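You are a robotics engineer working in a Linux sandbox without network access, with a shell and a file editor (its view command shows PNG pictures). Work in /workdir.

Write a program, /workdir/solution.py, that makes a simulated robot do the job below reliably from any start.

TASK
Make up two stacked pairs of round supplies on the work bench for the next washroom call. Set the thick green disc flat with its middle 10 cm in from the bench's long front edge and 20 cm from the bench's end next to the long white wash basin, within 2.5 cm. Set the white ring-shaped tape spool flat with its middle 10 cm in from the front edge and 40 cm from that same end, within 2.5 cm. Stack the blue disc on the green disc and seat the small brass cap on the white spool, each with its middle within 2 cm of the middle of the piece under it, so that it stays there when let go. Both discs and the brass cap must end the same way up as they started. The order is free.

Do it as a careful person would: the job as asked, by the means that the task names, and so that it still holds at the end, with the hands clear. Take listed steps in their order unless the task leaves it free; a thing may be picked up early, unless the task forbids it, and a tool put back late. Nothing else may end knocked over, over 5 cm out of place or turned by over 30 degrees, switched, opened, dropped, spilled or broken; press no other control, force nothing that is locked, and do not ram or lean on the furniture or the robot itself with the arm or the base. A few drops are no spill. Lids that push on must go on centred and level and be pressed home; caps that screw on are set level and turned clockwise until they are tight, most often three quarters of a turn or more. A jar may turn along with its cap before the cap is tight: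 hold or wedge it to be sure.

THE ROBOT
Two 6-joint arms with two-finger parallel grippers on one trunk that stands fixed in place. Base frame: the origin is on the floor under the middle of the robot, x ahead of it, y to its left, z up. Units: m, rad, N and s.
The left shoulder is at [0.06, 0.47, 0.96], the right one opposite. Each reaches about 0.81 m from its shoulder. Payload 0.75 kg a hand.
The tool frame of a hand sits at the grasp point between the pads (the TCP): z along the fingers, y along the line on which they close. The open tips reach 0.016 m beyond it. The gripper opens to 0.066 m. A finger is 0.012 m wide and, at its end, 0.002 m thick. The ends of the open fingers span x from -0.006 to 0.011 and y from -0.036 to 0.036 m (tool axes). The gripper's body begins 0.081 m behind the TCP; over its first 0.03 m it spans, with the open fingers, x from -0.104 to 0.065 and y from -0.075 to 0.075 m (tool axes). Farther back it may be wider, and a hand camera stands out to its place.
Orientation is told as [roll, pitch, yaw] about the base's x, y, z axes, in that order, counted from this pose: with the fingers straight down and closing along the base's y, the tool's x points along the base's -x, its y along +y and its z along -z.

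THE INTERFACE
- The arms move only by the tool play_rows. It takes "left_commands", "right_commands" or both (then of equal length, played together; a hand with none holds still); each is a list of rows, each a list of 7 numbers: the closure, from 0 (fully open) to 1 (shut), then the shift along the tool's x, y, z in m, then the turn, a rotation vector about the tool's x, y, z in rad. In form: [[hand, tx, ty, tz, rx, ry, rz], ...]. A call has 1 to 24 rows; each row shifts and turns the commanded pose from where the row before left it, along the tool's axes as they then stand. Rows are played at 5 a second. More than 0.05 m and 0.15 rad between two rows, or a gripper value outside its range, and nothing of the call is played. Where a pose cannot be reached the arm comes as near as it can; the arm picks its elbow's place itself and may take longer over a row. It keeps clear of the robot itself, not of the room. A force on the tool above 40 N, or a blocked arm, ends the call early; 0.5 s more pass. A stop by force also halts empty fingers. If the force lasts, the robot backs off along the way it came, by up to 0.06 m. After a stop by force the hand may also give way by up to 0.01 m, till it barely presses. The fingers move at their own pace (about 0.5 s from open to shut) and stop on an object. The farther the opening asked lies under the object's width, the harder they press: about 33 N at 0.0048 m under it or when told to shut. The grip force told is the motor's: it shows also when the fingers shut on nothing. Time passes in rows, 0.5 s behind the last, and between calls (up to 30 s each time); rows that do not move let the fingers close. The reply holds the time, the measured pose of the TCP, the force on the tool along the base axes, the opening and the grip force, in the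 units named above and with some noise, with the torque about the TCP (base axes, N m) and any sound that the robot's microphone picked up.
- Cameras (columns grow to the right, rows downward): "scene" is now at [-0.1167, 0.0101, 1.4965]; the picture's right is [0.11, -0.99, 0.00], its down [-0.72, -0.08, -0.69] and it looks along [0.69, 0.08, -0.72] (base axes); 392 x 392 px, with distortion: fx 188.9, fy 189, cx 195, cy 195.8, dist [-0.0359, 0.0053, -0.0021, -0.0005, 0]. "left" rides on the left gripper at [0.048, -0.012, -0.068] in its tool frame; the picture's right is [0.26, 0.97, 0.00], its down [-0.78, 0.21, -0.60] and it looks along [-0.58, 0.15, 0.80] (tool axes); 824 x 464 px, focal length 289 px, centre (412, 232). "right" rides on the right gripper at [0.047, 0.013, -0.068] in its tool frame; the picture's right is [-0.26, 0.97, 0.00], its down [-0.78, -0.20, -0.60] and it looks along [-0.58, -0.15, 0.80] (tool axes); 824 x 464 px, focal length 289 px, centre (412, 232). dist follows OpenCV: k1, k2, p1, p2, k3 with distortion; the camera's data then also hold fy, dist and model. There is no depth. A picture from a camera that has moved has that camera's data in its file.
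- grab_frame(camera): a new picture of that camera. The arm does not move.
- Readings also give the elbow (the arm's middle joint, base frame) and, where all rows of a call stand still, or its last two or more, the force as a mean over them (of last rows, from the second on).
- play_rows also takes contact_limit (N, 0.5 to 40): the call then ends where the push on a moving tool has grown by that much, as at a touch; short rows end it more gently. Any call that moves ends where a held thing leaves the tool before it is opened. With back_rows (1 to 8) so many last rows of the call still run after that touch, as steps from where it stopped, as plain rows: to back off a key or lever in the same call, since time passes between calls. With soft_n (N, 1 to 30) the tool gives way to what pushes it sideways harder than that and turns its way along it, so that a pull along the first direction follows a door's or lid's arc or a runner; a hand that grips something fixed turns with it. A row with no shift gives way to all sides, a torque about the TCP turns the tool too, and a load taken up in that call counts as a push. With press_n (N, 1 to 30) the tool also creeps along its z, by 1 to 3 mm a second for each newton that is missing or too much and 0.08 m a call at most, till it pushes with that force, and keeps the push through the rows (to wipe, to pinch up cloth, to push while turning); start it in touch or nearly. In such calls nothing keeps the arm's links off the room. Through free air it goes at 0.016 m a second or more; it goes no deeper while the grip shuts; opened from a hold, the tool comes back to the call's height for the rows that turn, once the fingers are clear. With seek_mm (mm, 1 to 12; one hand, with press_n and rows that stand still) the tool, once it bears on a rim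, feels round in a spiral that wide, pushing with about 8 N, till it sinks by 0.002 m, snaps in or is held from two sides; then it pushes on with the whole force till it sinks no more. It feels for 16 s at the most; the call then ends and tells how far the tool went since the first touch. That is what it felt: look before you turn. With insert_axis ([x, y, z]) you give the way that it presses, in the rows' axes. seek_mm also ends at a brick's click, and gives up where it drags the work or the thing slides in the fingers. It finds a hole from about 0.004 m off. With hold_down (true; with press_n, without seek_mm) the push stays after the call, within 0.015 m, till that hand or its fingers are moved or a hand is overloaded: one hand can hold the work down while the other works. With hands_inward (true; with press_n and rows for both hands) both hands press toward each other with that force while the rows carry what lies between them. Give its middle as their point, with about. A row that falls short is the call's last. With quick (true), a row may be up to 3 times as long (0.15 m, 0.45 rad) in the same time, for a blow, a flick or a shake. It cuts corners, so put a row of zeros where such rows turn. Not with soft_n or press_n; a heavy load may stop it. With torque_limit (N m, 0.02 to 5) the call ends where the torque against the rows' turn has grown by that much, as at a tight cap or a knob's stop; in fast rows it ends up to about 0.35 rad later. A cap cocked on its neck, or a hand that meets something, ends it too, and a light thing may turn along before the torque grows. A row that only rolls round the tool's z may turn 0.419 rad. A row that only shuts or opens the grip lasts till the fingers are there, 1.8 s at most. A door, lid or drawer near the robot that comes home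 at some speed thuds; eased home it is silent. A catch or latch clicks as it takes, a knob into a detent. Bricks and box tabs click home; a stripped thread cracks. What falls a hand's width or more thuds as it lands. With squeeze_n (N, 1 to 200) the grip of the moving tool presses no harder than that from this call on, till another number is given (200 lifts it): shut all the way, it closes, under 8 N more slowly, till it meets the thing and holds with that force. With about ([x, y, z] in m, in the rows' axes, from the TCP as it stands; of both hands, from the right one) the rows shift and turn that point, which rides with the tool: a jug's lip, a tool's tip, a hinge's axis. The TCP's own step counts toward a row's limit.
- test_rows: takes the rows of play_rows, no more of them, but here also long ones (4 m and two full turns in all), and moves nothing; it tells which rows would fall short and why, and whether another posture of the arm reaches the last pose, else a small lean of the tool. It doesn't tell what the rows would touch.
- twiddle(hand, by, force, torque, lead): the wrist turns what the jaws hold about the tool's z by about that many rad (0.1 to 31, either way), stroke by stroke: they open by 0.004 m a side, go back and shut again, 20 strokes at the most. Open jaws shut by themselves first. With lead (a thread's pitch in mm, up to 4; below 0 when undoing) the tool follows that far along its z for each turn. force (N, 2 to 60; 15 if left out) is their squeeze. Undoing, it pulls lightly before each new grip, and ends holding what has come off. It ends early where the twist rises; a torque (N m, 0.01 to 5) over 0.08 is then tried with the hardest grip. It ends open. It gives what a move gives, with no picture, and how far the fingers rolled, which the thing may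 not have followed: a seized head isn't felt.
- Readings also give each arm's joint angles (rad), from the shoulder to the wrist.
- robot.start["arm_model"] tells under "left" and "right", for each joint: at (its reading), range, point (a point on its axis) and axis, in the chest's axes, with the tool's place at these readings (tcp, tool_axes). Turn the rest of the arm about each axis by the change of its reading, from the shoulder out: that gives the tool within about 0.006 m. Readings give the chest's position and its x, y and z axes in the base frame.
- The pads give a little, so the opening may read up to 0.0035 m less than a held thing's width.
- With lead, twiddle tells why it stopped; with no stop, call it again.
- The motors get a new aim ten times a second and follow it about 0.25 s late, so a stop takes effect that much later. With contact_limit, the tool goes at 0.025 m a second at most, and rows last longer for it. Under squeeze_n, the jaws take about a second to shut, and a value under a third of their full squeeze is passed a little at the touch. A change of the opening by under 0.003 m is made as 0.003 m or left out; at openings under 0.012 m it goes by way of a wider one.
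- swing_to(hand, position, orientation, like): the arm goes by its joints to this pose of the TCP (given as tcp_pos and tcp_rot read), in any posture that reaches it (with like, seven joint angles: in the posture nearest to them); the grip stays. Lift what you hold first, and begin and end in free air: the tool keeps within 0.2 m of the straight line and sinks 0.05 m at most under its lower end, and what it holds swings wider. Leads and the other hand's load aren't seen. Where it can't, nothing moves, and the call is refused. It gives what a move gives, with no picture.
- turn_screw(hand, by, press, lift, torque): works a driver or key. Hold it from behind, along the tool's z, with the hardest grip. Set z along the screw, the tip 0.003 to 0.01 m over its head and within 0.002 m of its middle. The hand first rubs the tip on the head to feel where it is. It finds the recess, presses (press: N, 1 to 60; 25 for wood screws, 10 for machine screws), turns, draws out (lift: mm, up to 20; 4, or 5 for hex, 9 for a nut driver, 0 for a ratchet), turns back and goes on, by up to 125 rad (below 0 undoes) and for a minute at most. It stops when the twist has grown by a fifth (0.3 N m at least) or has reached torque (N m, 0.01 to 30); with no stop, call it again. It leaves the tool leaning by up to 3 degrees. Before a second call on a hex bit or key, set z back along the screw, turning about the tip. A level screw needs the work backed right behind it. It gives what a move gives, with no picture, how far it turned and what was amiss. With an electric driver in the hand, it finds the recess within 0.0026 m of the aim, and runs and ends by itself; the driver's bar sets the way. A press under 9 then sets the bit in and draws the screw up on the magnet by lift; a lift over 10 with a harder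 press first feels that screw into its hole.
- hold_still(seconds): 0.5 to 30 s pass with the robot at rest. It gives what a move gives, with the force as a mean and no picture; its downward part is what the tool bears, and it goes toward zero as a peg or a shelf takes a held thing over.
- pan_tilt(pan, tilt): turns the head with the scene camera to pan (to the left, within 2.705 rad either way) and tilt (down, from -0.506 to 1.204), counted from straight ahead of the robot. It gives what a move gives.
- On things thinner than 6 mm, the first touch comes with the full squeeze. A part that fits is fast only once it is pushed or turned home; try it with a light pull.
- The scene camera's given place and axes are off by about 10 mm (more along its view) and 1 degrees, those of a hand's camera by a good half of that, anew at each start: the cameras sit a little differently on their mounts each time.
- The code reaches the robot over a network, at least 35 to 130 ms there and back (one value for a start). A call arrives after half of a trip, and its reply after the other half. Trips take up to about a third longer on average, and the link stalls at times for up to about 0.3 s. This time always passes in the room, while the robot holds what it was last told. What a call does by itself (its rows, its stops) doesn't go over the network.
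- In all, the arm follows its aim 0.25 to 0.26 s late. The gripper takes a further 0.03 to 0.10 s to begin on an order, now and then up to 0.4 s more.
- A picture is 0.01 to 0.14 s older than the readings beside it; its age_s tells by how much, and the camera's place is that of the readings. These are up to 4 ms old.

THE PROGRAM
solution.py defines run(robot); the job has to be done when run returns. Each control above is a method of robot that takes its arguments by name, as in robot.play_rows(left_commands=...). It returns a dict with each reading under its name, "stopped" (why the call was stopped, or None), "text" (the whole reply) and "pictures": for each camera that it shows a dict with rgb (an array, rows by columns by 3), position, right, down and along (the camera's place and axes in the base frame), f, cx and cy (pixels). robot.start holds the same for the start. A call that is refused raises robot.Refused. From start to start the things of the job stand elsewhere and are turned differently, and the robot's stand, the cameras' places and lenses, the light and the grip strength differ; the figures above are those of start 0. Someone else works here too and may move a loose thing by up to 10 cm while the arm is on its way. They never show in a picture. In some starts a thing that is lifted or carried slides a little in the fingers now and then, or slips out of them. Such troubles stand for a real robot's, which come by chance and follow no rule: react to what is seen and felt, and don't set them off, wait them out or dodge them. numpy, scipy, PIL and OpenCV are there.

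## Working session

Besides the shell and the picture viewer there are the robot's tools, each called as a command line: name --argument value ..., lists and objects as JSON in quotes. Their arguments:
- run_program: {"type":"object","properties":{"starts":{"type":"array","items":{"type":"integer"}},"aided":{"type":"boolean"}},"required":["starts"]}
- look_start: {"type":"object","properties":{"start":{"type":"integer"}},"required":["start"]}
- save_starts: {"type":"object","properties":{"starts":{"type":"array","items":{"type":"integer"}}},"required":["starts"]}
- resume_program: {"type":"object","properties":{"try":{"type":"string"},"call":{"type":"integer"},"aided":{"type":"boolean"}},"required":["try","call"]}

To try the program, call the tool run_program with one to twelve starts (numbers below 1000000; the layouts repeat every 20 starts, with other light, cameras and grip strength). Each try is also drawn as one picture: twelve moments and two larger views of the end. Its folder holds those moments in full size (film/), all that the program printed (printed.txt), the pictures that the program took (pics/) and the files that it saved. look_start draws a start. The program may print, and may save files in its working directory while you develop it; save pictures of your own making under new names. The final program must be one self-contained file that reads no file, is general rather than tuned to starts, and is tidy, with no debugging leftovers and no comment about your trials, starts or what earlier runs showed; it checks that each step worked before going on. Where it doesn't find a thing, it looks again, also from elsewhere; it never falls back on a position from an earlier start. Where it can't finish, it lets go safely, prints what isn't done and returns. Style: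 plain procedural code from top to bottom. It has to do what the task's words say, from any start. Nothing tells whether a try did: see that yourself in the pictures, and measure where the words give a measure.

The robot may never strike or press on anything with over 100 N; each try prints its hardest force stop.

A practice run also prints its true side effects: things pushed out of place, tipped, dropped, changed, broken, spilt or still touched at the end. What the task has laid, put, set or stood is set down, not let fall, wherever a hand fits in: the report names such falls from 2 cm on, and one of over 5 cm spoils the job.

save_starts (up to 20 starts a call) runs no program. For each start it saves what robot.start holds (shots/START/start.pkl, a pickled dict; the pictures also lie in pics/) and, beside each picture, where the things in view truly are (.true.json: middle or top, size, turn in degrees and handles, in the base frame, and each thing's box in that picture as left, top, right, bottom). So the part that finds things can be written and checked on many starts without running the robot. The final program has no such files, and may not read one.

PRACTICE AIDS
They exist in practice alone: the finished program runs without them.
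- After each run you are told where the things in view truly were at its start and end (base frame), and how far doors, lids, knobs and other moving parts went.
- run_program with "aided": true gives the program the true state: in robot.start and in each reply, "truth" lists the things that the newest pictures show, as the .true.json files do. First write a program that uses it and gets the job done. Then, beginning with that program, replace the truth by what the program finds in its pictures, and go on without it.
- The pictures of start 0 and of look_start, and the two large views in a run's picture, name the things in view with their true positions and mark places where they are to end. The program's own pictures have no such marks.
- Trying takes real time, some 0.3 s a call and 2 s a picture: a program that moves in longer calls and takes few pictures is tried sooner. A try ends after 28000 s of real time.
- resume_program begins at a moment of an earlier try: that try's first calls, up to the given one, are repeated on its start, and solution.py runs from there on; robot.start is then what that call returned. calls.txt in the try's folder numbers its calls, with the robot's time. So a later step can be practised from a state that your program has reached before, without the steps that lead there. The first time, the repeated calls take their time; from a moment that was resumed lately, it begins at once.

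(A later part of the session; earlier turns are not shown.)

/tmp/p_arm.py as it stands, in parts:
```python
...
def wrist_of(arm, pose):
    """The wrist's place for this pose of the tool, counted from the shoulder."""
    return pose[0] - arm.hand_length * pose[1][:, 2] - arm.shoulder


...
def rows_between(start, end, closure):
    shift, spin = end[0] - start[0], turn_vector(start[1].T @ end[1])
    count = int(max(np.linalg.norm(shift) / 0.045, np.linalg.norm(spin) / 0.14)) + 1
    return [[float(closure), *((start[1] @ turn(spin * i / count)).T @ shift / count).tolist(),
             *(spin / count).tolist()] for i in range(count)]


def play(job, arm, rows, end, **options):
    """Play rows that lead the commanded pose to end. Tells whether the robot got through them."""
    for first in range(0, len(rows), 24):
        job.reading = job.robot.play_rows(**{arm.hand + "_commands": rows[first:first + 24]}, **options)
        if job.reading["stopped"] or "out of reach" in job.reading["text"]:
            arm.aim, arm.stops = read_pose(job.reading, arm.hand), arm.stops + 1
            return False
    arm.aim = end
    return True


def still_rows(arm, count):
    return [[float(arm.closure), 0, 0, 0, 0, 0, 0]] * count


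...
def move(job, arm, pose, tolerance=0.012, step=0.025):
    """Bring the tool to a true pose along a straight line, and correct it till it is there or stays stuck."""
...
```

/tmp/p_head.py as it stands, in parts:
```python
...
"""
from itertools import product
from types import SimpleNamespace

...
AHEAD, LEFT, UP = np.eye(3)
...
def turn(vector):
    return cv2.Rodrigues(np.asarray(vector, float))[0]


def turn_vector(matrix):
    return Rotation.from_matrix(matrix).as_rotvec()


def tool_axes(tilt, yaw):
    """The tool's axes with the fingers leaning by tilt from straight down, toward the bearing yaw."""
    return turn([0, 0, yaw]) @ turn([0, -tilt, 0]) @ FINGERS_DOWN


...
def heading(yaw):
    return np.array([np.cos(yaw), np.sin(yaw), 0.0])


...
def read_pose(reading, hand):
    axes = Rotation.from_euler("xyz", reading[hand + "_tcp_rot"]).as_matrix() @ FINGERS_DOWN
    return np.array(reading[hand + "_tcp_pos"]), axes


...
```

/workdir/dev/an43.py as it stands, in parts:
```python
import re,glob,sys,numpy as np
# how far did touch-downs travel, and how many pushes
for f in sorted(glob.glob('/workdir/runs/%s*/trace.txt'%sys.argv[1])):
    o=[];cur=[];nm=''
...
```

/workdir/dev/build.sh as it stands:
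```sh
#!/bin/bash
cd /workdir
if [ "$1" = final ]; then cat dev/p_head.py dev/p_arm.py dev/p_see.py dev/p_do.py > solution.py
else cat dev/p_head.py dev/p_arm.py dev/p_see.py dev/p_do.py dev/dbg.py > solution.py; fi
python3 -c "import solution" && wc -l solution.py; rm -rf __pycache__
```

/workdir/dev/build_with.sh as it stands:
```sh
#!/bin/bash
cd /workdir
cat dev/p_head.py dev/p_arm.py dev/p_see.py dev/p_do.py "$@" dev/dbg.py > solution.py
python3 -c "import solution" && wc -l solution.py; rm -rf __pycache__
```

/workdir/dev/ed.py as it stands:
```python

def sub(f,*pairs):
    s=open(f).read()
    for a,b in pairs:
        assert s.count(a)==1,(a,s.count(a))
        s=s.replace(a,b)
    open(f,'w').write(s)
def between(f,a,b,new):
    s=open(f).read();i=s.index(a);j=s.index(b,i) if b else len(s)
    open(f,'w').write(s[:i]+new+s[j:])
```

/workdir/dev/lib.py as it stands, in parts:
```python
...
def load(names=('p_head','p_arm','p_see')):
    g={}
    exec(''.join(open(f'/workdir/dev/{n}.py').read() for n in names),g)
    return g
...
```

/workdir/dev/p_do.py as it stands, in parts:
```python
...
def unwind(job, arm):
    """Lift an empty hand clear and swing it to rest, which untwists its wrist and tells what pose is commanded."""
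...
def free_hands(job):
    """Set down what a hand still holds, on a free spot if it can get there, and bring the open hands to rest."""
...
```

```bash
cd /workdir; ls runs/052_start325940 runs/052_start325940/film | head -40; head -40 runs/052_start325940/calls.txt; ls runs/052_start325940/pics | head -20
```

```text
runs/052_start325940:
calls.txt
film
film.png
pics
printed.txt
solution.py

runs/052_start325940/film:
00_0s.png
01_17s.png
02_36s.png
03_53s.png
04_75s.png
05_94s.png
06_107s.png
07_127s.png
08_150s.png
09_180s.png
10_212s.png
11_256s.png
1 1.4 s play_rows
2 2.8 s swing_to
3 4.1 s play_rows
4 5.4 s play_rows
5 7.3 s swing_to
6 8.6 s play_rows
7 10.8 s play_rows
8 10.8 s grab_frame
9 14.1 s play_rows
10 16.6 s play_rows
11 16.7 s grab_frame
12 20.2 s play_rows
13 23.8 s play_rows
14 23.8 s grab_frame
15 27.9 s play_rows
16 30.1 s play_rows
17 30.1 s grab_frame
18 32.8 s play_rows
19 34.1 s play_rows
20 34.1 s grab_frame
21 36.4 s play_rows
22 36.4 s grab_frame
23 38.3 s play_rows
24 38.3 s grab_frame
25 40.1 s play_rows
26 41.7 s play_rows
27 45.7 s play_rows
28 45.7 s grab_frame
29 47.5 s play_rows
30 47.6 s grab_frame
31 49.2 s play_rows
32 49.9 s play_rows
33 51.5 s play_rows
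34 53.0 s play_rows
35 54.4 s play_rows
36 56.0 s play_rows
37 57.3 s play_rows
38 57.3 s grab_frame
39 62.4 s play_rows
40 65.8 s play_rows
000_left.json
000_left.png
000_right.json
000_right.png
000_scene.json
000_scene.png
010_left.json
010_left.png
014_right.json
014_right.png
018_left.json
018_left.png
022_right.json
022_right.png
025_right.json
025_right.png
028_right.json
028_right.png
030_right.json
030_right.png
```

View /workdir/runs/052_start325940/film.png

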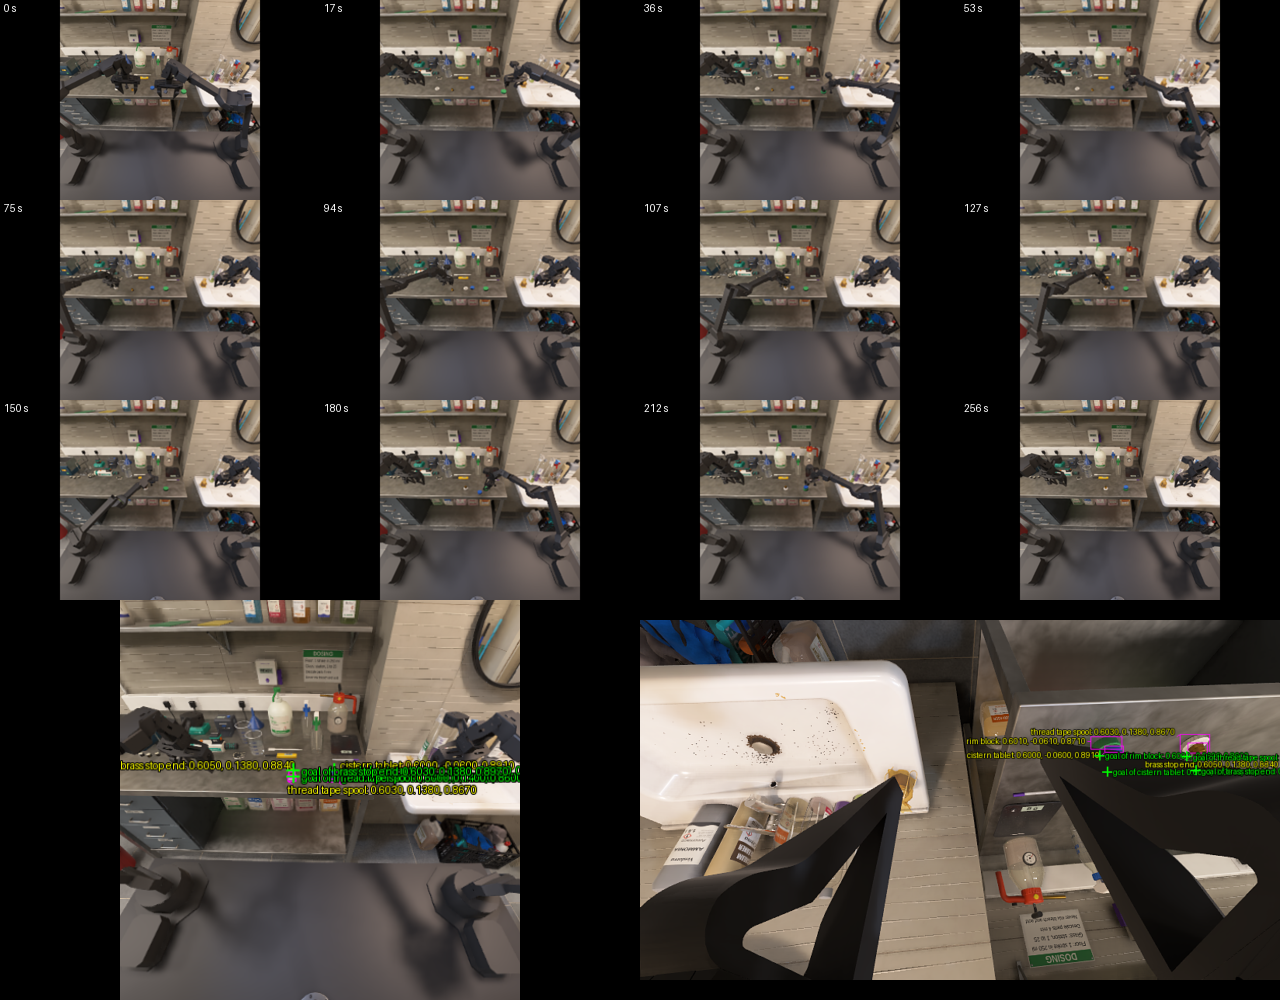

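```bash
cd /workdir; grep -n "swing_to" runs/052_start325940/calls.txt; cp solution.py dev/final_052.py; dev/build.sh
```

```text
2:2 2.8 s swing_to
5:5 7.3 s swing_to
111:111 167.9 s swing_to
162:162 254.4 s swing_to
1452 solution.py
```

run_program --starts '[325940]' --aided true

```text
start 325940: the program ran to its end; ended at 229 s after 148 calls; force stops 0; side effects: none; picture: runs/053_start325940/film.png
truly, at the start (base frame, m): rim block middle [0.563, -0.231, 0.871], turned 148.0 degrees; thread tape spool middle [0.592, 0.421, 0.867], turned -105.0 degrees; cistern tablet middle [0.615, 0.074, 0.869], turned 67.0 degrees; brass stop end middle [0.582, 0.268, 0.869], turned 98.0 degrees
truly, at the end (base frame, m): rim block middle [0.6, -0.061, 0.871], turned 160.0 degrees; thread tape spool middle [0.602, 0.137, 0.867], turned -131.0 degrees; cistern tablet middle [0.6, -0.06, 0.891], turned 82.0 degrees; brass stop end middle [0.605, 0.137, 0.884], turned 88.0 degrees
truly, parts that move: kitchen scale tare button slides from 0 (shut) to 2 (open) mm: -0 at the start, -0 to -0 on the way, -0 at the end; floor cleaner trigger turns from 0 (shut) to 20 (open) degrees: -0 at the start, -0 to -0 on the way, -0 at the end; glass cleaner trigger turns from 0 (shut) to 20 (open) degrees: -0 at the start, -0 to -0 on the way, -0 at the end; scrubber on-off key slides from 0 (shut) to 4 (open) mm: -0 at the start, -0 to -0 on the way, -0 at the end; scrubber brush turns from 0 (shut) to 360 (open) degrees: 0 at the start, 0 to 0 on the way, 0 at the end
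Both stacks are in place.
```

```bash
cd /workdir; sed -n 84,116p runs/052_start325940/calls.txt | tr '\n' ';'; echo; python3 - <<'E'
import glob,json,numpy as np
np.set_printoptions(precision=3,suppress=True)
for f in sorted(glob.glob('runs/052_start325940/pics/*.json')):
    j=json.load(open(f));n=f.split('/')[-1]
    if 85<int(n[:3])<175: print(n,np.array(j['position']),np.array(j['along']),j.get('clock',''))
E
ls runs/052_start325940/pics/*.png | tr '\n' ' ' | sed 's#runs/052_start325940/pics/##g'
```

```text
84 125.2 s play_rows;85 126.6 s play_rows;86 126.6 s grab_frame;87 129.2 s play_rows;88 129.2 s grab_frame;89 130.9 s play_rows;90 134.3 s play_rows;91 135.7 s play_rows;92 135.7 s grab_frame;93 137.3 s play_rows;94 140.8 s play_rows;95 142.2 s play_rows;96 142.2 s grab_frame;97 144.8 s play_rows;98 144.8 s grab_frame;99 146.9 s play_rows;100 146.9 s grab_frame;101 148.7 s play_rows;102 150.0 s play_rows;103 150.8 s play_rows;104 151.7 s play_rows;105 156.1 s play_rows;106 157.9 s play_rows;107 161.3 s play_rows;108 162.1 s play_rows;109 163.6 s play_rows;110 166.0 s play_rows;111 167.9 s swing_to;112 169.2 s play_rows;113 171.4 s play_rows;114 171.5 s grab_frame;115 173.9 s play_rows;116 176.5 s play_rows;
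088_left.json [0.533 0.167 0.958] [ 0.816 -0.313 -0.485] 
090_left.json [0.535 0.169 0.954] [ 0.81  -0.333 -0.482] 
093_left.json [0.535 0.169 0.947] [ 0.817 -0.337 -0.468] 
102_left.json [0.516 0.182 1.012] [ 0.814 -0.333 -0.476] 
106_left.json [0.559 0.178 0.972] [ 0.541 -0.815 -0.207] 
108_left.json [0.568 0.159 0.937] [ 0.547 -0.813 -0.201] 
113_left.json [0.572 0.137 0.975] [ 0.9   -0.381 -0.213] 
118_left.json [0.555 0.078 0.969] [ 0.98   0.113 -0.167] 
120_left.json [0.577 0.079 0.926] [ 0.975  0.105 -0.194] 
122_left.json [0.587 0.081 0.904] [ 0.978  0.089 -0.191] 
139_left.json [0.332 0.25  1.141] [ 0.867 -0.086 -0.49 ] 
142_right.json [ 0.348 -0.228  1.105] [ 0.861  0.084 -0.502] 
145_right.json [ 0.52  -0.121  0.972] [ 0.308  0.91  -0.276] 
147_right.json [ 0.432 -0.012  0.966] [ 0.975  0.038 -0.219] 
149_right.json [ 0.47  -0.068  0.987] [ 0.729  0.513 -0.453] 
153_right.json [ 0.463 -0.071  0.969] [ 0.757  0.554 -0.346] 
156_right.json [ 0.475 -0.059  0.938] [ 0.756  0.553 -0.352] 
159_right.json [ 0.483 -0.05   0.911] [ 0.763  0.558 -0.327] 
165_right.json [ 0.528 -0.104  0.946] [ 0.821  0.472 -0.321] 
167_right.json [ 0.528 -0.105  0.937] [ 0.82   0.475 -0.32 ] 
000_left.png 000_right.png 000_scene.png 010_left.png 014_right.png 018_left.png 022_right.png 025_right.png 028_right.png 030_right.png 035_right.png 038_right.png 047_right.png 052_left.png 055_left.png 057_left.png 064_left.png 066_left.png 074_left.png 078_left.png 080_left.png 083_left.png 088_left.png 090_left.png 093_left.png 102_left.png 106_left.png 108_left.png 113_left.png 118_left.png 120_left.png 122_left.png 139_left.png 142_right.png 145_right.png 147_right.png 149_right.png 153_right.png 156_right.png 159_right.png 165_right.png 167_right.png 175_right.png 177_right.png 179_right.png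 181_right.png 185_left.png 187_left.png 189_left.png 
```

```bash
cd /workdir; python3 - <<'E'
import cv2,numpy as np
ims=[cv2.resize(cv2.imread(f'runs/052_start325940/pics/{n}.png'),(618,348))[::-1,::-1] for n in('113_left','118_left','120_left','122_left','139_left','142_right')]
cv2.imwrite('/tmp/a.png',np.vstack([np.hstack(ims[i:i+2]) for i in(0,2,4)]))
E
cat > dev/hook_resume2.py <<'E'

# ---- test hook: report the state at a resumed moment
def run(robot):
    s=robot.start
    print({k:v for k,v in s.items() if k.startswith('left') or k in('clock','stopped')});print(s.get('text','')[:900])
E
cat dev/p_head.py dev/hook_resume2.py > solution.py
```

```text
(no output)
```

View /tmp/a.png

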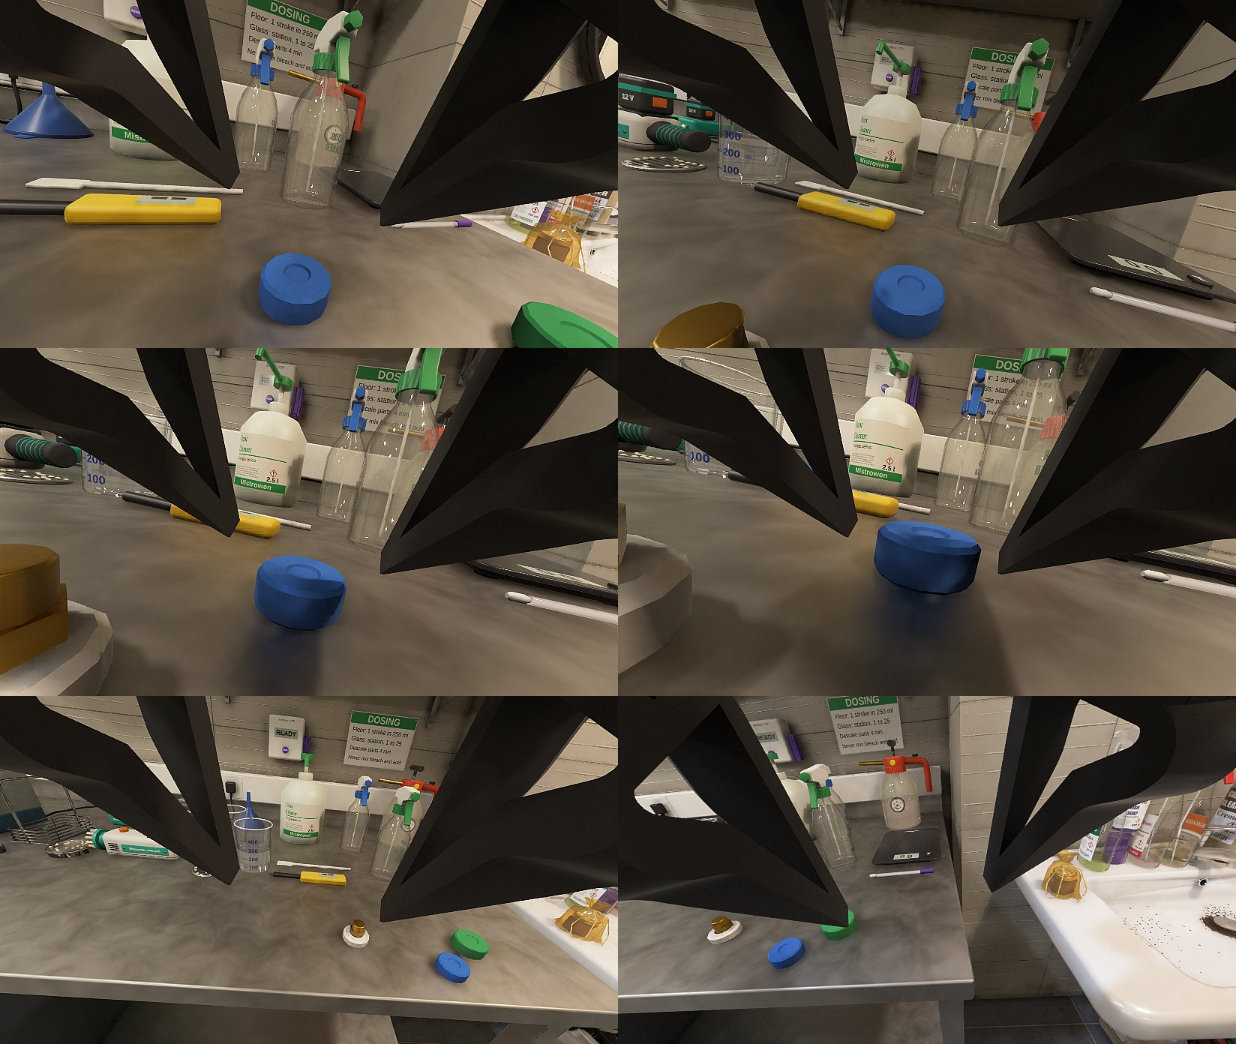

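resume_program --try "052_start325940" --call 104

```text
start 325940: the program ran to its end; ended at 152 s after 0 calls; force stops 0; side effects: tablet0 is still touched; picture: runs/054_start325940/film.png
truly, at the start (base frame, m): rim block middle [0.563, -0.231, 0.871], turned 148.0 degrees; thread tape spool middle [0.592, 0.421, 0.867], turned -105.0 degrees; cistern tablet middle [0.615, 0.074, 0.869], turned 67.0 degrees; brass stop end middle [0.582, 0.268, 0.869], turned 98.0 degrees
truly, at the end (base frame, m): rim block middle [0.6, -0.061, 0.871], turned 160.0 degrees; thread tape spool middle [0.603, 0.138, 0.867], turned -132.0 degrees; cistern tablet middle [0.671, 0.085, 0.885], turned 70.0 degrees; brass stop end middle [0.605, 0.138, 0.884], turned 88.0 degrees; strength tester pen middle [0.782, 0.222, 0.869], turned -90.0 degrees; floor cleaner refill bottle middle [0.837, 0.02, 0.952], turned 0.0 degrees; floor cleaner trigger middle [0.803, 0.02, 1.041], turned to -0.0 degrees (shut 0.0, open 20.0); mixing paddle middle [0.852, 0.205, 0.864], turned -90.0 degrees; floor cleaner sprayer head middle [0.834, 0.02, 0.982], turned 0.0 degrees; hygiene swab middle [0.76, -0.143, 0.865], turned 180.0 degrees; mixing beaker middle [0.827, 0.36, 0.918], turned -90.0 degrees; kitchen scale tare button middle [0.816, -0.205, 0.879], slid to -0.0 (shut 0.0, open 0.002); glass cleaner trigger middle [0.963, 0.08, 1.041], turned to -0.0 degrees (shut 0.0, open 20.0); glass cleaner refill bottle middle [0.997, 0.08, 0.952], turned 0.0 degrees; kitchen scale middle [0.902, -0.15, 0.869], turned -90.0 degrees; glass cleaner sprayer head middle [0.994, 0.08, 0.982], turned 0.0 degrees
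truly, parts that move: kitchen scale tare button slides from 0 (shut) to 2 (open) mm: -0 at the start, -0 to -0 on the way, -0 at the end; floor cleaner trigger turns from 0 (shut) to 20 (open) degrees: -0 at the start, -0 to -0 on the way, -0 at the end; glass cleaner trigger turns from 0 (shut) to 20 (open) degrees: -0 at the start, -0 to -0 on the way, -0 at the end
{'stopped': None, 'clock': 151.7, 'left_tcp_pos': [0.6653, 0.0861, 0.9027], 'left_tcp_rot': [-0.033, -0.761, -0.037], 'left_wrist_force': [18.0, -16.0, -3.0], 'left_wrist_torque': [0.07, 0.06, 0.1], 'left_opening': 0.0405, 'left_grasp_force': 20.3, 'left_joint angles': [0.672, 1.161, 0.0, 0.337, -0.464, 1.025, 0.738], 'left_elbow': [0.294, 0.2842, 1.0251], "left joints allow a turn about the tool's z of": [3.665, -2.269]}
clock: 151.7
left_tcp_pos: [0.6653, 0.0861, 0.9027]
left_tcp_rot: [-0.033, -0.761, -0.037]
left_wrist_force: [18.0, -16.0, -3.0]
left_wrist_torque: [0.07, 0.06, 0.1]
left_opening: 0.0405
left_grasp_force: 20.3
left_joint angles: [0.672, 1.161, 0.0, 0.337, -0.464, 1.025, 0.738]
left_elbow: [0.294, 0.2842, 1.0251]
right_tcp_pos: [0.3523, -0.3803, 1.1299]
right_tcp_rot: [-0.035, -0.377, 0.326]
right_wrist_force: [0.6, -0.3, -0.2]
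right_wrist_torque: [0.03, -0.01, -0.01]
right_opening: 0.066
right_grasp_force: 0.1
right_joint angles: [0.319, -0.401, 0.0, 1.785, -0.033, 1.382, -0.002]
right_elbow: [0.001, -0.4902, 1.2589]
left joints allow a turn about the tool's z of: [3.665, -2.269]
chest position: [-0.0, 0.0, 0.9601]
chest axes: [[1.0, 0.0, 0.0], [0.0, 1.0, 0.0], [0.0, 0.0, 1.0]]
head pan, tilt: [0.014, 0.845]
```

resume_program --try "052_start325940" --call 105

```text
start 325940: the program ran to its end; ended at 156 s after 0 calls; force stops 0; side effects: tablet0 is still touched; picture: runs/055_start325940/film.png
truly, at the start (base frame, m): rim block middle [0.563, -0.231, 0.871], turned 148.0 degrees; thread tape spool middle [0.592, 0.421, 0.867], turned -105.0 degrees; cistern tablet middle [0.615, 0.074, 0.869], turned 67.0 degrees; brass stop end middle [0.582, 0.268, 0.869], turned 98.0 degrees
truly, at the end (base frame, m): rim block middle [0.6, -0.061, 0.871], turned 160.0 degrees; work bench top [0.877, 0.55, 0.86], turned -90.0 degrees; thread tape spool middle [0.603, 0.138, 0.867], turned -132.0 degrees; cistern tablet middle [0.54, 0.015, 0.922], turned 28.0 degrees; brass stop end middle [0.605, 0.138, 0.884], turned 88.0 degrees; floor cleaner trigger middle [0.803, 0.02, 1.041], turned to -0.0 degrees (shut 0.0, open 20.0); hygiene swab middle [0.76, -0.143, 0.865], turned 180.0 degrees; floor cleaner refill bottle middle [0.837, 0.02, 0.952], turned 0.0 degrees; strength tester pen middle [0.782, 0.222, 0.869], turned -90.0 degrees; floor cleaner sprayer head middle [0.834, 0.02, 0.982], turned 0.0 degrees; kitchen scale tare button middle [0.816, -0.205, 0.879], slid to -0.0 (shut 0.0, open 0.002); mixing paddle middle [0.852, 0.205, 0.864],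 turned -90.0 degrees; kitchen scale middle [0.902, -0.15, 0.869], turned -90.0 degrees; glass cleaner trigger middle [0.963, 0.08, 1.041], turned to -0.0 degrees (shut 0.0, open 20.0); mixing beaker middle [0.827, 0.36, 0.918], turned -90.0 degrees
truly, parts that move: floor cleaner trigger turns from 0 (shut) to 20 (open) degrees: -0 at the start, -0 to -0 on the way, -0 at the end; kitchen scale tare button slides from 0 (shut) to 2 (open) mm: -0 at the start, -0 to -0 on the way, -0 at the end; glass cleaner trigger turns from 0 (shut) to 20 (open) degrees: -0 at the start, -0 to -0 on the way, -0 at the end
{'stopped': None, 'clock': 156.1, 'left_tcp_pos': [0.5364, 0.0267, 0.9439], 'left_tcp_rot': [-0.045, -0.854, -0.731], 'left_wrist_force': [18.5, -16.6, -2.0], 'left_wrist_torque': [0.25, 0.22, -0.04], 'left_opening': 0.0405, 'left_grasp_force': 20.2, 'left_joint angles': [0.737, 0.595, 0.0, 1.316, 0.113, 0.38, -0.103], 'left_elbow': [0.221, 0.3242, 1.1751], "left joints allow a turn about the tool's z of": [2.967, -3.142]}
clock: 156.1
left_tcp_pos: [0.5364, 0.0267, 0.9439]
left_tcp_rot: [-0.045, -0.854, -0.731]
left_wrist_force: [18.5, -16.6, -2.0]
left_wrist_torque: [0.25, 0.22, -0.04]
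left_opening: 0.0405
left_grasp_force: 20.2
left_joint angles: [0.737, 0.595, 0.0, 1.316, 0.113, 0.38, -0.103]
left_elbow: [0.221, 0.3242, 1.1751]
right_tcp_pos: [0.3523, -0.3803, 1.13]
right_tcp_rot: [-0.035, -0.377, 0.326]
right_wrist_force: [0.5, -0.4, -0.2]
right_wrist_torque: [0.03, -0.01, -0.01]
right_opening: 0.066
right_grasp_force: 0.1
right_joint angles: [0.319, -0.401, 0.0, 1.785, -0.033, 1.382, -0.002]
right_elbow: [0.001, -0.4902, 1.2589]
left joints allow a turn about the tool's z of: [2.967, -3.142]
chest position: [-0.0, 0.0, 0.9601]
chest axes: [[1.0, 0.0, 0.0], [0.0, 1.0, 0.0], [0.0, 0.0, 1.0]]
head pan, tilt: [0.014, 0.845]
```

resume_program --try "052_start325940" --call 107

```text
start 325940: the program ran to its end; ended at 161 s after 0 calls; force stops 0; side effects: tablet0 is still touched; tablet0 does not stay where it was left; picture: runs/056_start325940/film.png
truly, at the start (base frame, m): rim block middle [0.563, -0.231, 0.871], turned 148.0 degrees; thread tape spool middle [0.592, 0.421, 0.867], turned -105.0 degrees; cistern tablet middle [0.615, 0.074, 0.869], turned 67.0 degrees; brass stop end middle [0.582, 0.268, 0.869], turned 98.0 degrees
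truly, at the end (base frame, m): rim block middle [0.6, -0.061, 0.871], turned 160.0 degrees; work bench top [0.877, 0.55, 0.86], turned -90.0 degrees; thread tape spool middle [0.603, 0.138, 0.867], turned -132.0 degrees; cistern tablet middle [0.545, 0.005, 0.884], turned 27.0 degrees; brass stop end middle [0.605, 0.138, 0.884], turned 88.0 degrees; hygiene swab middle [0.76, -0.143, 0.865], turned 180.0 degrees; floor cleaner trigger middle [0.803, 0.02, 1.041], turned to -0.0 degrees (shut 0.0, open 20.0); floor cleaner refill bottle middle [0.837, 0.02, 0.952], turned 0.0 degrees; strength tester pen middle [0.782, 0.222, 0.869], turned -90.0 degrees; floor cleaner sprayer head middle [0.834, 0.02, 0.982], turned 0.0 degrees; kitchen scale tare button middle [0.816, -0.205, 0.879], slid to -0.0 (shut 0.0, open 0.002); mixing paddle middle [0.852, 0.205, 0.864], turned -90.0 degrees; kitchen scale middle [0.902, -0.15, 0.869], turned -90.0 degrees
truly, parts that move: floor cleaner trigger turns from 0 (shut) to 20 (open) degrees: -0 at the start, -0 to -0 on the way, -0 at the end; kitchen scale tare button slides from 0 (shut) to 2 (open) mm: -0 at the start, -0 to -0 on the way, -0 at the end; glass cleaner trigger turns from 0 (shut) to 20 (open) degrees: -0 at the start, -0 to -0 on the way, -0 at the end
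{'stopped': None, 'clock': 161.3, 'left_tcp_pos': [0.5428, 0.0197, 0.9059], 'left_tcp_rot': [-0.052, -0.946, -0.724], 'left_wrist_force': [3.3, -3.3, 5.4], 'left_wrist_torque': [0.21, 0.25, -0.1], 'left_opening': 0.0405, 'left_grasp_force': 20.2, 'left_joint angles': [0.738, 0.663, 0.0, 1.382, 0.267, 0.155, -0.257], 'left_elbow': [0.231, 0.3142, 1.1601], "left joints allow a turn about the tool's z of": [2.793, -3.316]}
clock: 161.3
left_tcp_pos: [0.5428, 0.0197, 0.9059]
left_tcp_rot: [-0.052, -0.946, -0.724]
left_wrist_force: [3.3, -3.3, 5.4]
left_wrist_torque: [0.21, 0.25, -0.1]
left_opening: 0.0405
left_grasp_force: 20.2
left_joint angles: [0.738, 0.663, 0.0, 1.382, 0.267, 0.155, -0.257]
left_elbow: [0.231, 0.3142, 1.1601]
right_tcp_pos: [0.3523, -0.3803, 1.13]
right_tcp_rot: [-0.035, -0.377, 0.326]
right_wrist_force: [0.4, -0.4, -0.2]
right_wrist_torque: [0.03, -0.01, -0.01]
right_opening: 0.066
right_grasp_force: 0.1
right_joint angles: [0.319, -0.403, 0.0, 1.785, -0.033, 1.382, -0.002]
right_elbow: [-0.0, -0.4902, 1.2589]
left joints allow a turn about the tool's z of: [2.793, -3.316]
chest position: [-0.0, 0.0, 0.9601]
chest axes: [[1.0, 0.0, 0.0], [0.0, 1.0, 0.0], [0.0, 0.0, 1.0]]
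head pan, tilt: [0.014, 0.845]
```

```bash
cd /workdir; cat > dev/hook_resume2.py <<'E'

# ---- test hook: report the state at a resumed moment
def run(robot):
    s=robot.start
    print([l for l in s.get('text','').splitlines() if not l.startswith(('right','chest','head','left_wrist','left_elbow'))],s['stopped'])
    print(s['arm_model']['left']['range'] if 'arm_model' in s else '')
E
cat dev/p_head.py dev/hook_resume2.py > solution.py; grep -rhi "short\|reach" runs/0[0-4]*/trace.txt | grep STOP | sed 's/.*STOP//' | sort | uniq -c | sort -rn | head
```

```text
     47  short 
```

resume_program --try "052_start325940" --call 99

```text
start 325940: the program ran to its end; ended at 147 s after 0 calls; force stops 0; side effects: none; picture: runs/057_start325940/film.png
truly, at the start (base frame, m): rim block middle [0.563, -0.231, 0.871], turned 148.0 degrees; thread tape spool middle [0.592, 0.421, 0.867], turned -105.0 degrees; cistern tablet middle [0.615, 0.074, 0.869], turned 67.0 degrees; brass stop end middle [0.582, 0.268, 0.869], turned 98.0 degrees
truly, at the end (base frame, m): rim block middle [0.6, -0.061, 0.871], turned 160.0 degrees; thread tape spool middle [0.603, 0.138, 0.867], turned -132.0 degrees; cistern tablet middle [0.675, 0.083, 0.869], turned 70.0 degrees; brass stop end middle [0.605, 0.138, 0.884], turned 88.0 degrees; strength tester pen middle [0.782, 0.222, 0.869], turned -90.0 degrees; floor cleaner refill bottle middle [0.837, 0.02, 0.952], turned 0.0 degrees; floor cleaner trigger middle [0.803, 0.02, 1.041], turned to -0.0 degrees (shut 0.0, open 20.0); mixing paddle middle [0.852, 0.205, 0.864], turned -90.0 degrees; floor cleaner sprayer head middle [0.834, 0.02, 0.982], turned 0.0 degrees; hygiene swab middle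 [0.76, -0.143, 0.865], turned 180.0 degrees; mixing beaker middle [0.827, 0.36, 0.918], turned -90.0 degrees; kitchen scale tare button middle [0.816, -0.205, 0.879], slid to -0.0 (shut 0.0, open 0.002); glass cleaner refill bottle middle [0.997, 0.08, 0.952], turned 0.0 degrees; kitchen scale middle [0.902, -0.15, 0.869], turned -90.0 degrees; glass cleaner trigger middle [0.963, 0.08, 1.041], turned to -0.0 degrees (shut 0.0, open 20.0); glass cleaner sprayer head middle [0.994, 0.08, 0.982], turned 0.0 degrees
truly, parts that move: kitchen scale tare button slides from 0 (shut) to 2 (open) mm: -0 at the start, -0 to -0 on the way, -0 at the end; floor cleaner trigger turns from 0 (shut) to 20 (open) degrees: -0 at the start, -0 to -0 on the way, -0 at the end; glass cleaner trigger turns from 0 (shut) to 20 (open) degrees: -0 at the start, -0 to -0 on the way, -0 at the end
['clock: 146.9', 'left_tcp_pos: [0.6684, 0.0882, 0.8856]', 'left_tcp_rot: [-0.043, -0.756, -0.03]', 'left_opening: 0.066', 'left_grasp_force: 0.1', 'left_joint angles: [0.663, 1.164, 0.0, 0.384, -0.464, 0.976, 0.756]', "left joints allow a turn about the tool's z of: [3.665, -2.269]"] None
[[-3.05433, 3.05433], [-1.81514, 1.22173], [0.0, 0.0], [0.03491, 3.10669], [-3.05433, 3.05433], [-1.8326, 2.19911], [-3.05433, 3.05433]]
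```

resume_program --try "052_start325940" --call 102

```text
start 325940: the program ran to its end; ended at 150 s after 0 calls; force stops 0; side effects: tablet0 is still touched; picture: runs/058_start325940/film.png
truly, at the start (base frame, m): rim block middle [0.563, -0.231, 0.871], turned 148.0 degrees; thread tape spool middle [0.592, 0.421, 0.867], turned -105.0 degrees; cistern tablet middle [0.615, 0.074, 0.869], turned 67.0 degrees; brass stop end middle [0.582, 0.268, 0.869], turned 98.0 degrees
truly, at the end (base frame, m): rim block middle [0.6, -0.061, 0.871], turned 160.0 degrees; work bench top [0.877, 0.55, 0.86], turned -90.0 degrees; thread tape spool middle [0.603, 0.138, 0.867], turned -132.0 degrees; cistern tablet middle [0.672, 0.086, 0.903], turned 71.0 degrees; brass stop end middle [0.605, 0.138, 0.884], turned 88.0 degrees; strength tester pen middle [0.782, 0.222, 0.869], turned -90.0 degrees; floor cleaner refill bottle middle [0.837, 0.02, 0.952], turned 0.0 degrees; floor cleaner trigger middle [0.803, 0.02, 1.041], turned to -0.0 degrees (shut 0.0, open 20.0); floor cleaner sprayer head middle [0.834, 0.02, 0.982], turned 0.0 degrees; mixing paddle middle [0.852, 0.205, 0.864], turned -90.0 degrees; hygiene swab middle [0.76, -0.143, 0.865], turned 180.0 degrees; mixing beaker middle [0.827, 0.36, 0.918], turned -90.0 degrees; glass cleaner trigger middle [0.963, 0.08, 1.041], turned to -0.0 degrees (shut 0.0, open 20.0); kitchen scale tare button middle [0.816, -0.205, 0.879], slid to -0.0 (shut 0.0, open 0.002); glass cleaner refill bottle middle [0.997, 0.08, 0.952], turned 0.0 degrees; kitchen scale middle [0.902, -0.15, 0.869], turned -90.0 degrees
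truly, parts that move: floor cleaner trigger turns from 0 (shut) to 20 (open) degrees: -0 at the start, -0 to -0 on the way, -0 at the end; kitchen scale tare button slides from 0 (shut) to 2 (open) mm: -0 at the start, -0 to -0 on the way, -0 at the end; glass cleaner trigger turns from 0 (shut) to 20 (open) degrees: -0 at the start, -0 to -0 on the way, -0 at the end
['clock: 150.0', 'left_tcp_pos: [0.6667, 0.0867, 0.9207]', 'left_tcp_rot: [-0.061, -0.775, -0.007]', 'left_opening: 0.0405', 'left_grasp_force: 20.3', 'left_joint angles: [0.67, 1.162, 0.0, 0.278, -0.454, 1.059, 0.73]', "left joints allow a turn about the tool's z of: [3.665, -2.269]"] None
[[-3.05433, 3.05433], [-1.81514, 1.22173], [0.0, 0.0], [0.03491, 3.10669], [-3.05433, 3.05433], [-1.8326, 2.19911], [-3.05433, 3.05433]]
```

resume_program --try "052_start325940" --call 103

```text
start 325940: the program ran to its end; ended at 151 s after 0 calls; force stops 0; side effects: tablet0 is still touched; picture: runs/059_start325940/film.png
truly, at the start (base frame, m): rim block middle [0.563, -0.231, 0.871], turned 148.0 degrees; thread tape spool middle [0.592, 0.421, 0.867], turned -105.0 degrees; cistern tablet middle [0.615, 0.074, 0.869], turned 67.0 degrees; brass stop end middle [0.582, 0.268, 0.869], turned 98.0 degrees
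truly, at the end (base frame, m): rim block middle [0.6, -0.061, 0.871], turned 160.0 degrees; work bench top [0.877, 0.55, 0.86], turned -90.0 degrees; thread tape spool middle [0.603, 0.138, 0.867], turned -132.0 degrees; cistern tablet middle [0.672, 0.085, 0.894], turned 71.0 degrees; brass stop end middle [0.605, 0.138, 0.884], turned 88.0 degrees; strength tester pen middle [0.782, 0.222, 0.869], turned -90.0 degrees; floor cleaner refill bottle middle [0.837, 0.02, 0.952], turned 0.0 degrees; floor cleaner trigger middle [0.803, 0.02, 1.041], turned to -0.0 degrees (shut 0.0, open 20.0); mixing paddle middle [0.852, 0.205, 0.864], turned -90.0 degrees; floor cleaner sprayer head middle [0.834, 0.02, 0.982], turned 0.0 degrees; hygiene swab middle [0.76, -0.143, 0.865], turned 180.0 degrees; mixing beaker middle [0.827, 0.36, 0.918], turned -90.0 degrees; glass cleaner trigger middle [0.963, 0.08, 1.041], turned to -0.0 degrees (shut 0.0, open 20.0); kitchen scale tare button middle [0.816, -0.205, 0.879], slid to -0.0 (shut 0.0, open 0.002); glass cleaner refill bottle middle [0.997, 0.08, 0.952], turned 0.0 degrees; kitchen scale middle [0.902, -0.15, 0.869], turned -90.0 degrees
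truly, parts that move: floor cleaner trigger turns from 0 (shut) to 20 (open) degrees: -0 at the start, -0 to -0 on the way, -0 at the end; kitchen scale tare button slides from 0 (shut) to 2 (open) mm: -0 at the start, -0 to -0 on the way, -0 at the end; glass cleaner trigger turns from 0 (shut) to 20 (open) degrees: -0 at the start, -0 to -0 on the way, -0 at the end
['clock: 150.8', 'left_tcp_pos: [0.6661, 0.0868, 0.9115]', 'left_tcp_rot: [-0.05, -0.77, -0.009]', 'left_opening: 0.0405', 'left_grasp_force: 20.3', 'left_joint angles: [0.672, 1.161, 0.0, 0.311, -0.464, 1.044, 0.747]', 'left hand out of reach, approached as far as the arm can: row 1 (row 1: the arm is stretched; short by 0.013 m and 0.017 rad)', "left joints allow a turn about the tool's z of: [3.665, -2.269]"] None
[[-3.05433, 3.05433], [-1.81514, 1.22173], [0.0, 0.0], [0.03491, 3.10669], [-3.05433, 3.05433], [-1.8326, 2.19911], [-3.05433, 3.05433]]
```

```bash
cd /workdir; grep -c "STOP short" runs/0*/trace.txt | grep -v ":0"; cat > dev/hook_short.py <<'E'

# ---- test hook: what becomes of the command after a short row
def work(job):
    free_hands(job)
    arm=job.arms['left'];yaw=-.6;base=np.r_[arm.shoulder[:2],0]
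    P=lambda r,z,t=.8:(base+r*heading(yaw)+z*UP,tool_axes(t,yaw))
    def go(*poses):
        rows=[];a=arm.aim
        for p in poses: rows+=rows_between(a,p,0);a=p
        job.reading=job.robot.play_rows(left_commands=rows+still_rows(arm,2));arm.aim=a
        p,ax=read_pose(job.reading,'left')
        print('err r %.0f z %.0f'%((p-a[0])@heading(yaw)*1e3,(p-a[0])[2]*1e3),'rot',np.degrees(turn_vector(ax@a[1].T)),'elb',job.reading['left_joint angles'][3],job.reading['stopped'],[l[:230] for l in job.reading['text'].splitlines() if 'reach' in l])
    move(job,arm,P(.62,1.0))
    for label,seq in (('plain',[[P(.70,1.0)],[P(.62,1.0)]]),('short in the middle',[[P(.70,1.0)],[P(.72,1.0),P(.76,1.0),P(.72,1.0),P(.70,1.0)],[P(.62,1.0)]]),('short at the end',[[P(.70,1.0)],[P(.72,1.0),P(.76,1.0)],[P(.76,1.0)],[P(.72,1.0)],[P(.62,1.0)]])):
        print(label)
        for poses in seq: go(*poses)
        unwind(job,arm);move(job,arm,P(.62,1.0))
E
dev/build_with.sh dev/hook_short.py
```

```text
runs/024_start8/trace.txt:1
runs/026_start8/trace.txt:2
runs/027_start10/trace.txt:29
runs/027_start11/trace.txt:11
runs/027_start3/trace.txt:3
runs/028_start10/trace.txt:1
1469 solution.py
```

run_program --starts '[325940,303]' --aided true

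```text
start 325940: the program ran to its end; ended at 59 s after 33 calls; force stops 0; side effects: none; picture: runs/060_start325940/film.png
truly, at the start (base frame, m): rim block middle [0.563, -0.231, 0.871], turned 148.0 degrees; thread tape spool middle [0.592, 0.421, 0.867], turned -105.0 degrees; cistern tablet middle [0.615, 0.074, 0.869], turned 67.0 degrees; brass stop end middle [0.582, 0.268, 0.869], turned 98.0 degrees
truly, at the end (base frame, m): rim block middle [0.563, -0.231, 0.871], turned 148.0 degrees; thread tape spool middle [0.592, 0.421, 0.867], turned -105.0 degrees; cistern tablet middle [0.615, 0.074, 0.869], turned 67.0 degrees; brass stop end middle [0.582, 0.268, 0.869], turned 98.0 degrees
truly, parts that move: floor cleaner trigger turns from 0 (shut) to 20 (open) degrees: -0 at the start, -0 to -0 on the way, -0 at the end; glass cleaner trigger turns from 0 (shut) to 20 (open) degrees: -0 at the start, -0 to -0 on the way, -0 at the end; kitchen scale tare button slides from 0 (shut) to 2 (open) mm: -0 at the start, -0 to -0 on the way, -0 at the end
plain
err r -2 z -12 rot [0.6 1.2 0.2] elb 0.74 None []
err r -0 z -29 rot [1.6 2.6 0.1] elb 1.342 None []
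short in the middle
err r -2 z -9 rot [0.8 0.9 0. ] elb 0.735 None []
err r 20 z -16 rot [1.1 1.5 0.1] elb 0.29 None ['left hand out of reach, approached as far as the arm can: row 2 (row 2: the arm is stretched; short by 0.037 m and 0.0 rad)']
err r 20 z -28 rot [1.7 2.4 0.1] elb 1.222 None []
short at the end
err r -3 z -11 rot [0.6 1.1 0. ] elb 0.752 None []
err r -40 z -15 rot [0.8 1.5 0. ] elb 0.309 None ['left hand out of reach, approached as far as the arm can: row 2 (row 2: the arm is stretched; short by 0.036 m and 0.0 rad)']
err r -39 z -12 rot [0.6 1.1 0.1] elb 0.298 None []
err r -36 z -30 rot [ 1.4  2.4 -0. ] elb 0.892 None []
err r -37 z -25 rot [ 1.4  2.4 -0. ] elb 1.536 None []
Not in place: brass cap, blue disc, white spool, green disc.

start 303: the program ran to its end; ended at 59 s after 33 calls; force stops 0; side effects: none; picture: runs/060_start303/film.png
truly, at the start (base frame, m): rim block middle [0.645, -0.182, 0.871], turned 100.0 degrees; thread tape spool middle [0.553, 0.407, 0.867], turned 73.0 degrees; cistern tablet middle [0.6, 0.073, 0.869], turned 162.0 degrees; brass stop end middle [0.549, 0.272, 0.869], turned -47.0 degrees
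truly, at the end (base frame, m): rim block middle [0.645, -0.182, 0.871], turned 100.0 degrees; thread tape spool middle [0.553, 0.407, 0.867], turned 73.0 degrees; cistern tablet middle [0.6, 0.073, 0.869], turned 162.0 degrees; brass stop end middle [0.549, 0.272, 0.869], turned -47.0 degrees
truly, parts that move: glass cleaner trigger turns from 0 (shut) to 20 (open) degrees: -0 at the start, -0 to -0 on the way, -0 at the end; dosing pump slides from 0 (shut) to 30 (open) mm: -0 at the start, -0 to -0 on the way, -0 at the end
plain
err r -3 z -12 rot [ 0.6  0.9 -0.1] elb 0.749 None []
err r -1 z -30 rot [ 1.5  2.2 -0.1] elb 1.349 None []
short in the middle
err r -2 z -13 rot [ 0.9  1.1 -0. ] elb 0.73 None []
err r 21 z -13 rot [ 0.8  1.  -0.1] elb 0.255 None ['left hand out of reach, approached as far as the arm can: row 2 (row 2: the arm is stretched; short by 0.037 m and 0.0 rad)']
err r 16 z -43 rot [2.4 3.5 0. ] elb 1.244 None []
short at the end
err r 0 z -13 rot [0.6 1.1 0.1] elb 0.721 None []
err r -38 z -19 rot [ 0.7  1.2 -0. ] elb 0.265 None ['left hand out of reach, approached as far as the arm can: row 2 (row 2: the arm is stretched; short by 0.04 m and 0.0 rad)']
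err r -38 z -22 rot [0.9 1.5 0.1] elb 0.272 None []
err r -42 z -46 rot [2.5 3.6 0.1] elb 0.937 None []
err r -40 z -27 rot [1.4 2.1 0.1] elb 1.559 None []
Not in place: brass cap, blue disc, white spool, green disc.
```

```bash
cd /workdir; python3 - <<'E'
import sys;sys.path.insert(0,'dev')
from ed import *
sub('dev/p_head.py',("from itertools import product\n","import re\nfrom itertools import product\n"))
sub('dev/p_arm.py',
('''def play(job, arm, rows, end, **options):
''','''def aim_left(job, arm, rows, first):
    """The pose that stays commanded after a call that ended early: where it stopped, or as near a row as it got."""
    short = re.search(r"row (\\d+): the arm is stretched; short by ([\\d.]+) m", job.reading["text"])
    if job.reading["stopped"] or not short:
        return read_pose(job.reading, arm.hand)
    position, axes = arm.aim
    for row in rows[:first + int(short[1])]:
        position, axes = position + axes @ row[1:4], axes @ turn(row[4:])
    wrist = wrist_of(arm, (position, axes))
    return position - float(short[2]) * wrist / np.linalg.norm(wrist), axes


def play(job, arm, rows, end, **options):
'''),
("arm.aim, arm.stops = read_pose(job.reading, arm.hand), arm.stops + 1","arm.aim, arm.stops = aim_left(job, arm, rows, first), arm.stops + 1"))
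sub('dev/hook_short.py',("job.reading=job.robot.play_rows(left_commands=rows+still_rows(arm,2));arm.aim=a","play(job,arm,rows+still_rows(arm,2),a);a=arm.aim"))
E
awk 'length>120' dev/p_*.py; dev/build_with.sh dev/hook_short.py
```

```text
1482 solution.py
```

run_program --starts '[325940,303]' --aided true

```text
start 325940: the program ran to its end; ended at 55 s after 32 calls; force stops 0; side effects: none; picture: runs/061_start325940/film.png
truly, at the start (base frame, m): rim block middle [0.563, -0.231, 0.871], turned 148.0 degrees; thread tape spool middle [0.592, 0.421, 0.867], turned -105.0 degrees; cistern tablet middle [0.615, 0.074, 0.869], turned 67.0 degrees; brass stop end middle [0.582, 0.268, 0.869], turned 98.0 degrees
truly, at the end (base frame, m): rim block middle [0.563, -0.231, 0.871], turned 148.0 degrees; thread tape spool middle [0.592, 0.421, 0.867], turned -105.0 degrees; cistern tablet middle [0.615, 0.074, 0.869], turned 67.0 degrees; brass stop end middle [0.582, 0.268, 0.869], turned 98.0 degrees
truly, parts that move: floor cleaner trigger turns from 0 (shut) to 20 (open) degrees: -0 at the start, -0 to -0 on the way, -0 at the end; glass cleaner trigger turns from 0 (shut) to 20 (open) degrees: -0 at the start, -0 to -0 on the way, -0 at the end; kitchen scale tare button slides from 0 (shut) to 2 (open) mm: -0 at the start, -0 to -0 on the way, -0 at the end
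plain
err r -2 z -12 rot [0.7 1.  0.2] elb 0.74 None []
err r -0 z -29 rot [ 1.7  2.4 -0.1] elb 1.344 None []
short in the middle
err r -2 z -10 rot [0.8 0.9 0.2] elb 0.726 None []
err r -4 z -5 rot [1.  1.4 0.1] elb 0.271 None ['left hand out of reach, approached as far as the arm can: row 2 (row 2: the arm is stretched; short by 0.037 m and 0.0 rad)']
err r -3 z -15 rot [1.7 2.2 0. ] elb 1.335 None []
short at the end
err r -4 z -12 rot [0.8 1.  0.1] elb 0.763 None []
err r -5 z -5 rot [1.  1.4 0.3] elb 0.288 None ['left hand out of reach, approached as far as the arm can: row 2 (row 2: the arm is stretched; short by 0.036 m and 0.0 rad)']
err r -3 z -3 rot [0.8 1.  0.3] elb 0.278 None ['left hand out of reach, approached as far as the arm can: row 1 (row 1: the arm is stretched; short by 0.037 m and 0.0 rad)']
err r -2 z -29 rot [2.  2.8 0.3] elb 0.325 None []
err r -2 z -20 rot [1.8 2.2 0.1] elb 1.333 None []
Not in place: brass cap, blue disc, white spool, green disc.

start 303: the program ran to its end; ended at 57 s after 33 calls; force stops 0; side effects: none; picture: runs/061_start303/film.png
truly, at the start (base frame, m): rim block middle [0.645, -0.182, 0.871], turned 100.0 degrees; thread tape spool middle [0.553, 0.407, 0.867], turned 73.0 degrees; cistern tablet middle [0.6, 0.073, 0.869], turned 162.0 degrees; brass stop end middle [0.549, 0.272, 0.869], turned -47.0 degrees
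truly, at the end (base frame, m): rim block middle [0.645, -0.182, 0.871], turned 100.0 degrees; thread tape spool middle [0.553, 0.407, 0.867], turned 73.0 degrees; cistern tablet middle [0.6, 0.073, 0.869], turned 162.0 degrees; brass stop end middle [0.549, 0.272, 0.869], turned -47.0 degrees
truly, parts that move: glass cleaner trigger turns from 0 (shut) to 20 (open) degrees: -0 at the start, -0 to -0 on the way, -0 at the end; dosing pump slides from 0 (shut) to 30 (open) mm: -0 at the start, -0 to -0 on the way, -0 at the end
plain
err r -2 z -12 rot [ 0.6  1.3 -0.1] elb 0.735 None []
err r -1 z -31 rot [ 1.7  2.4 -0.1] elb 1.349 None []
short in the middle
err r -1 z -14 rot [0.7 1.1 0.1] elb 0.74 None []
err r -3 z -3 rot [0.6 0.9 0.1] elb 0.304 None ['left hand out of reach, approached as far as the arm can: row 2 (row 2: the arm is stretched; short by 0.037 m and 0.0 rad)']
err r -6 z -28 rot [2.1 3.1 0.2] elb 1.36 None []
short at the end
err r 0 z -13 rot [0.9 1.  0.2] elb 0.712 None []
err r -1 z -6 rot [1.  1.3 0.1] elb 0.276 None ['left hand out of reach, approached as far as the arm can: row 2 (row 2: the arm is stretched; short by 0.04 m and 0.0 rad)']
err r 0 z -2 rot [0.7 0.9 0.1] elb 0.269 None ['left hand out of reach, approached as far as the arm can: row 1 (row 1: the arm is stretched; short by 0.04 m and 0.0 rad)']
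err r -1 z -19 rot [1.4 1.9 0.2] elb 0.278 None []
err r -6 z -28 rot [2.4 3.3 0.2] elb 1.353 None []
Not in place: brass cap, blue disc, white spool, green disc.
```

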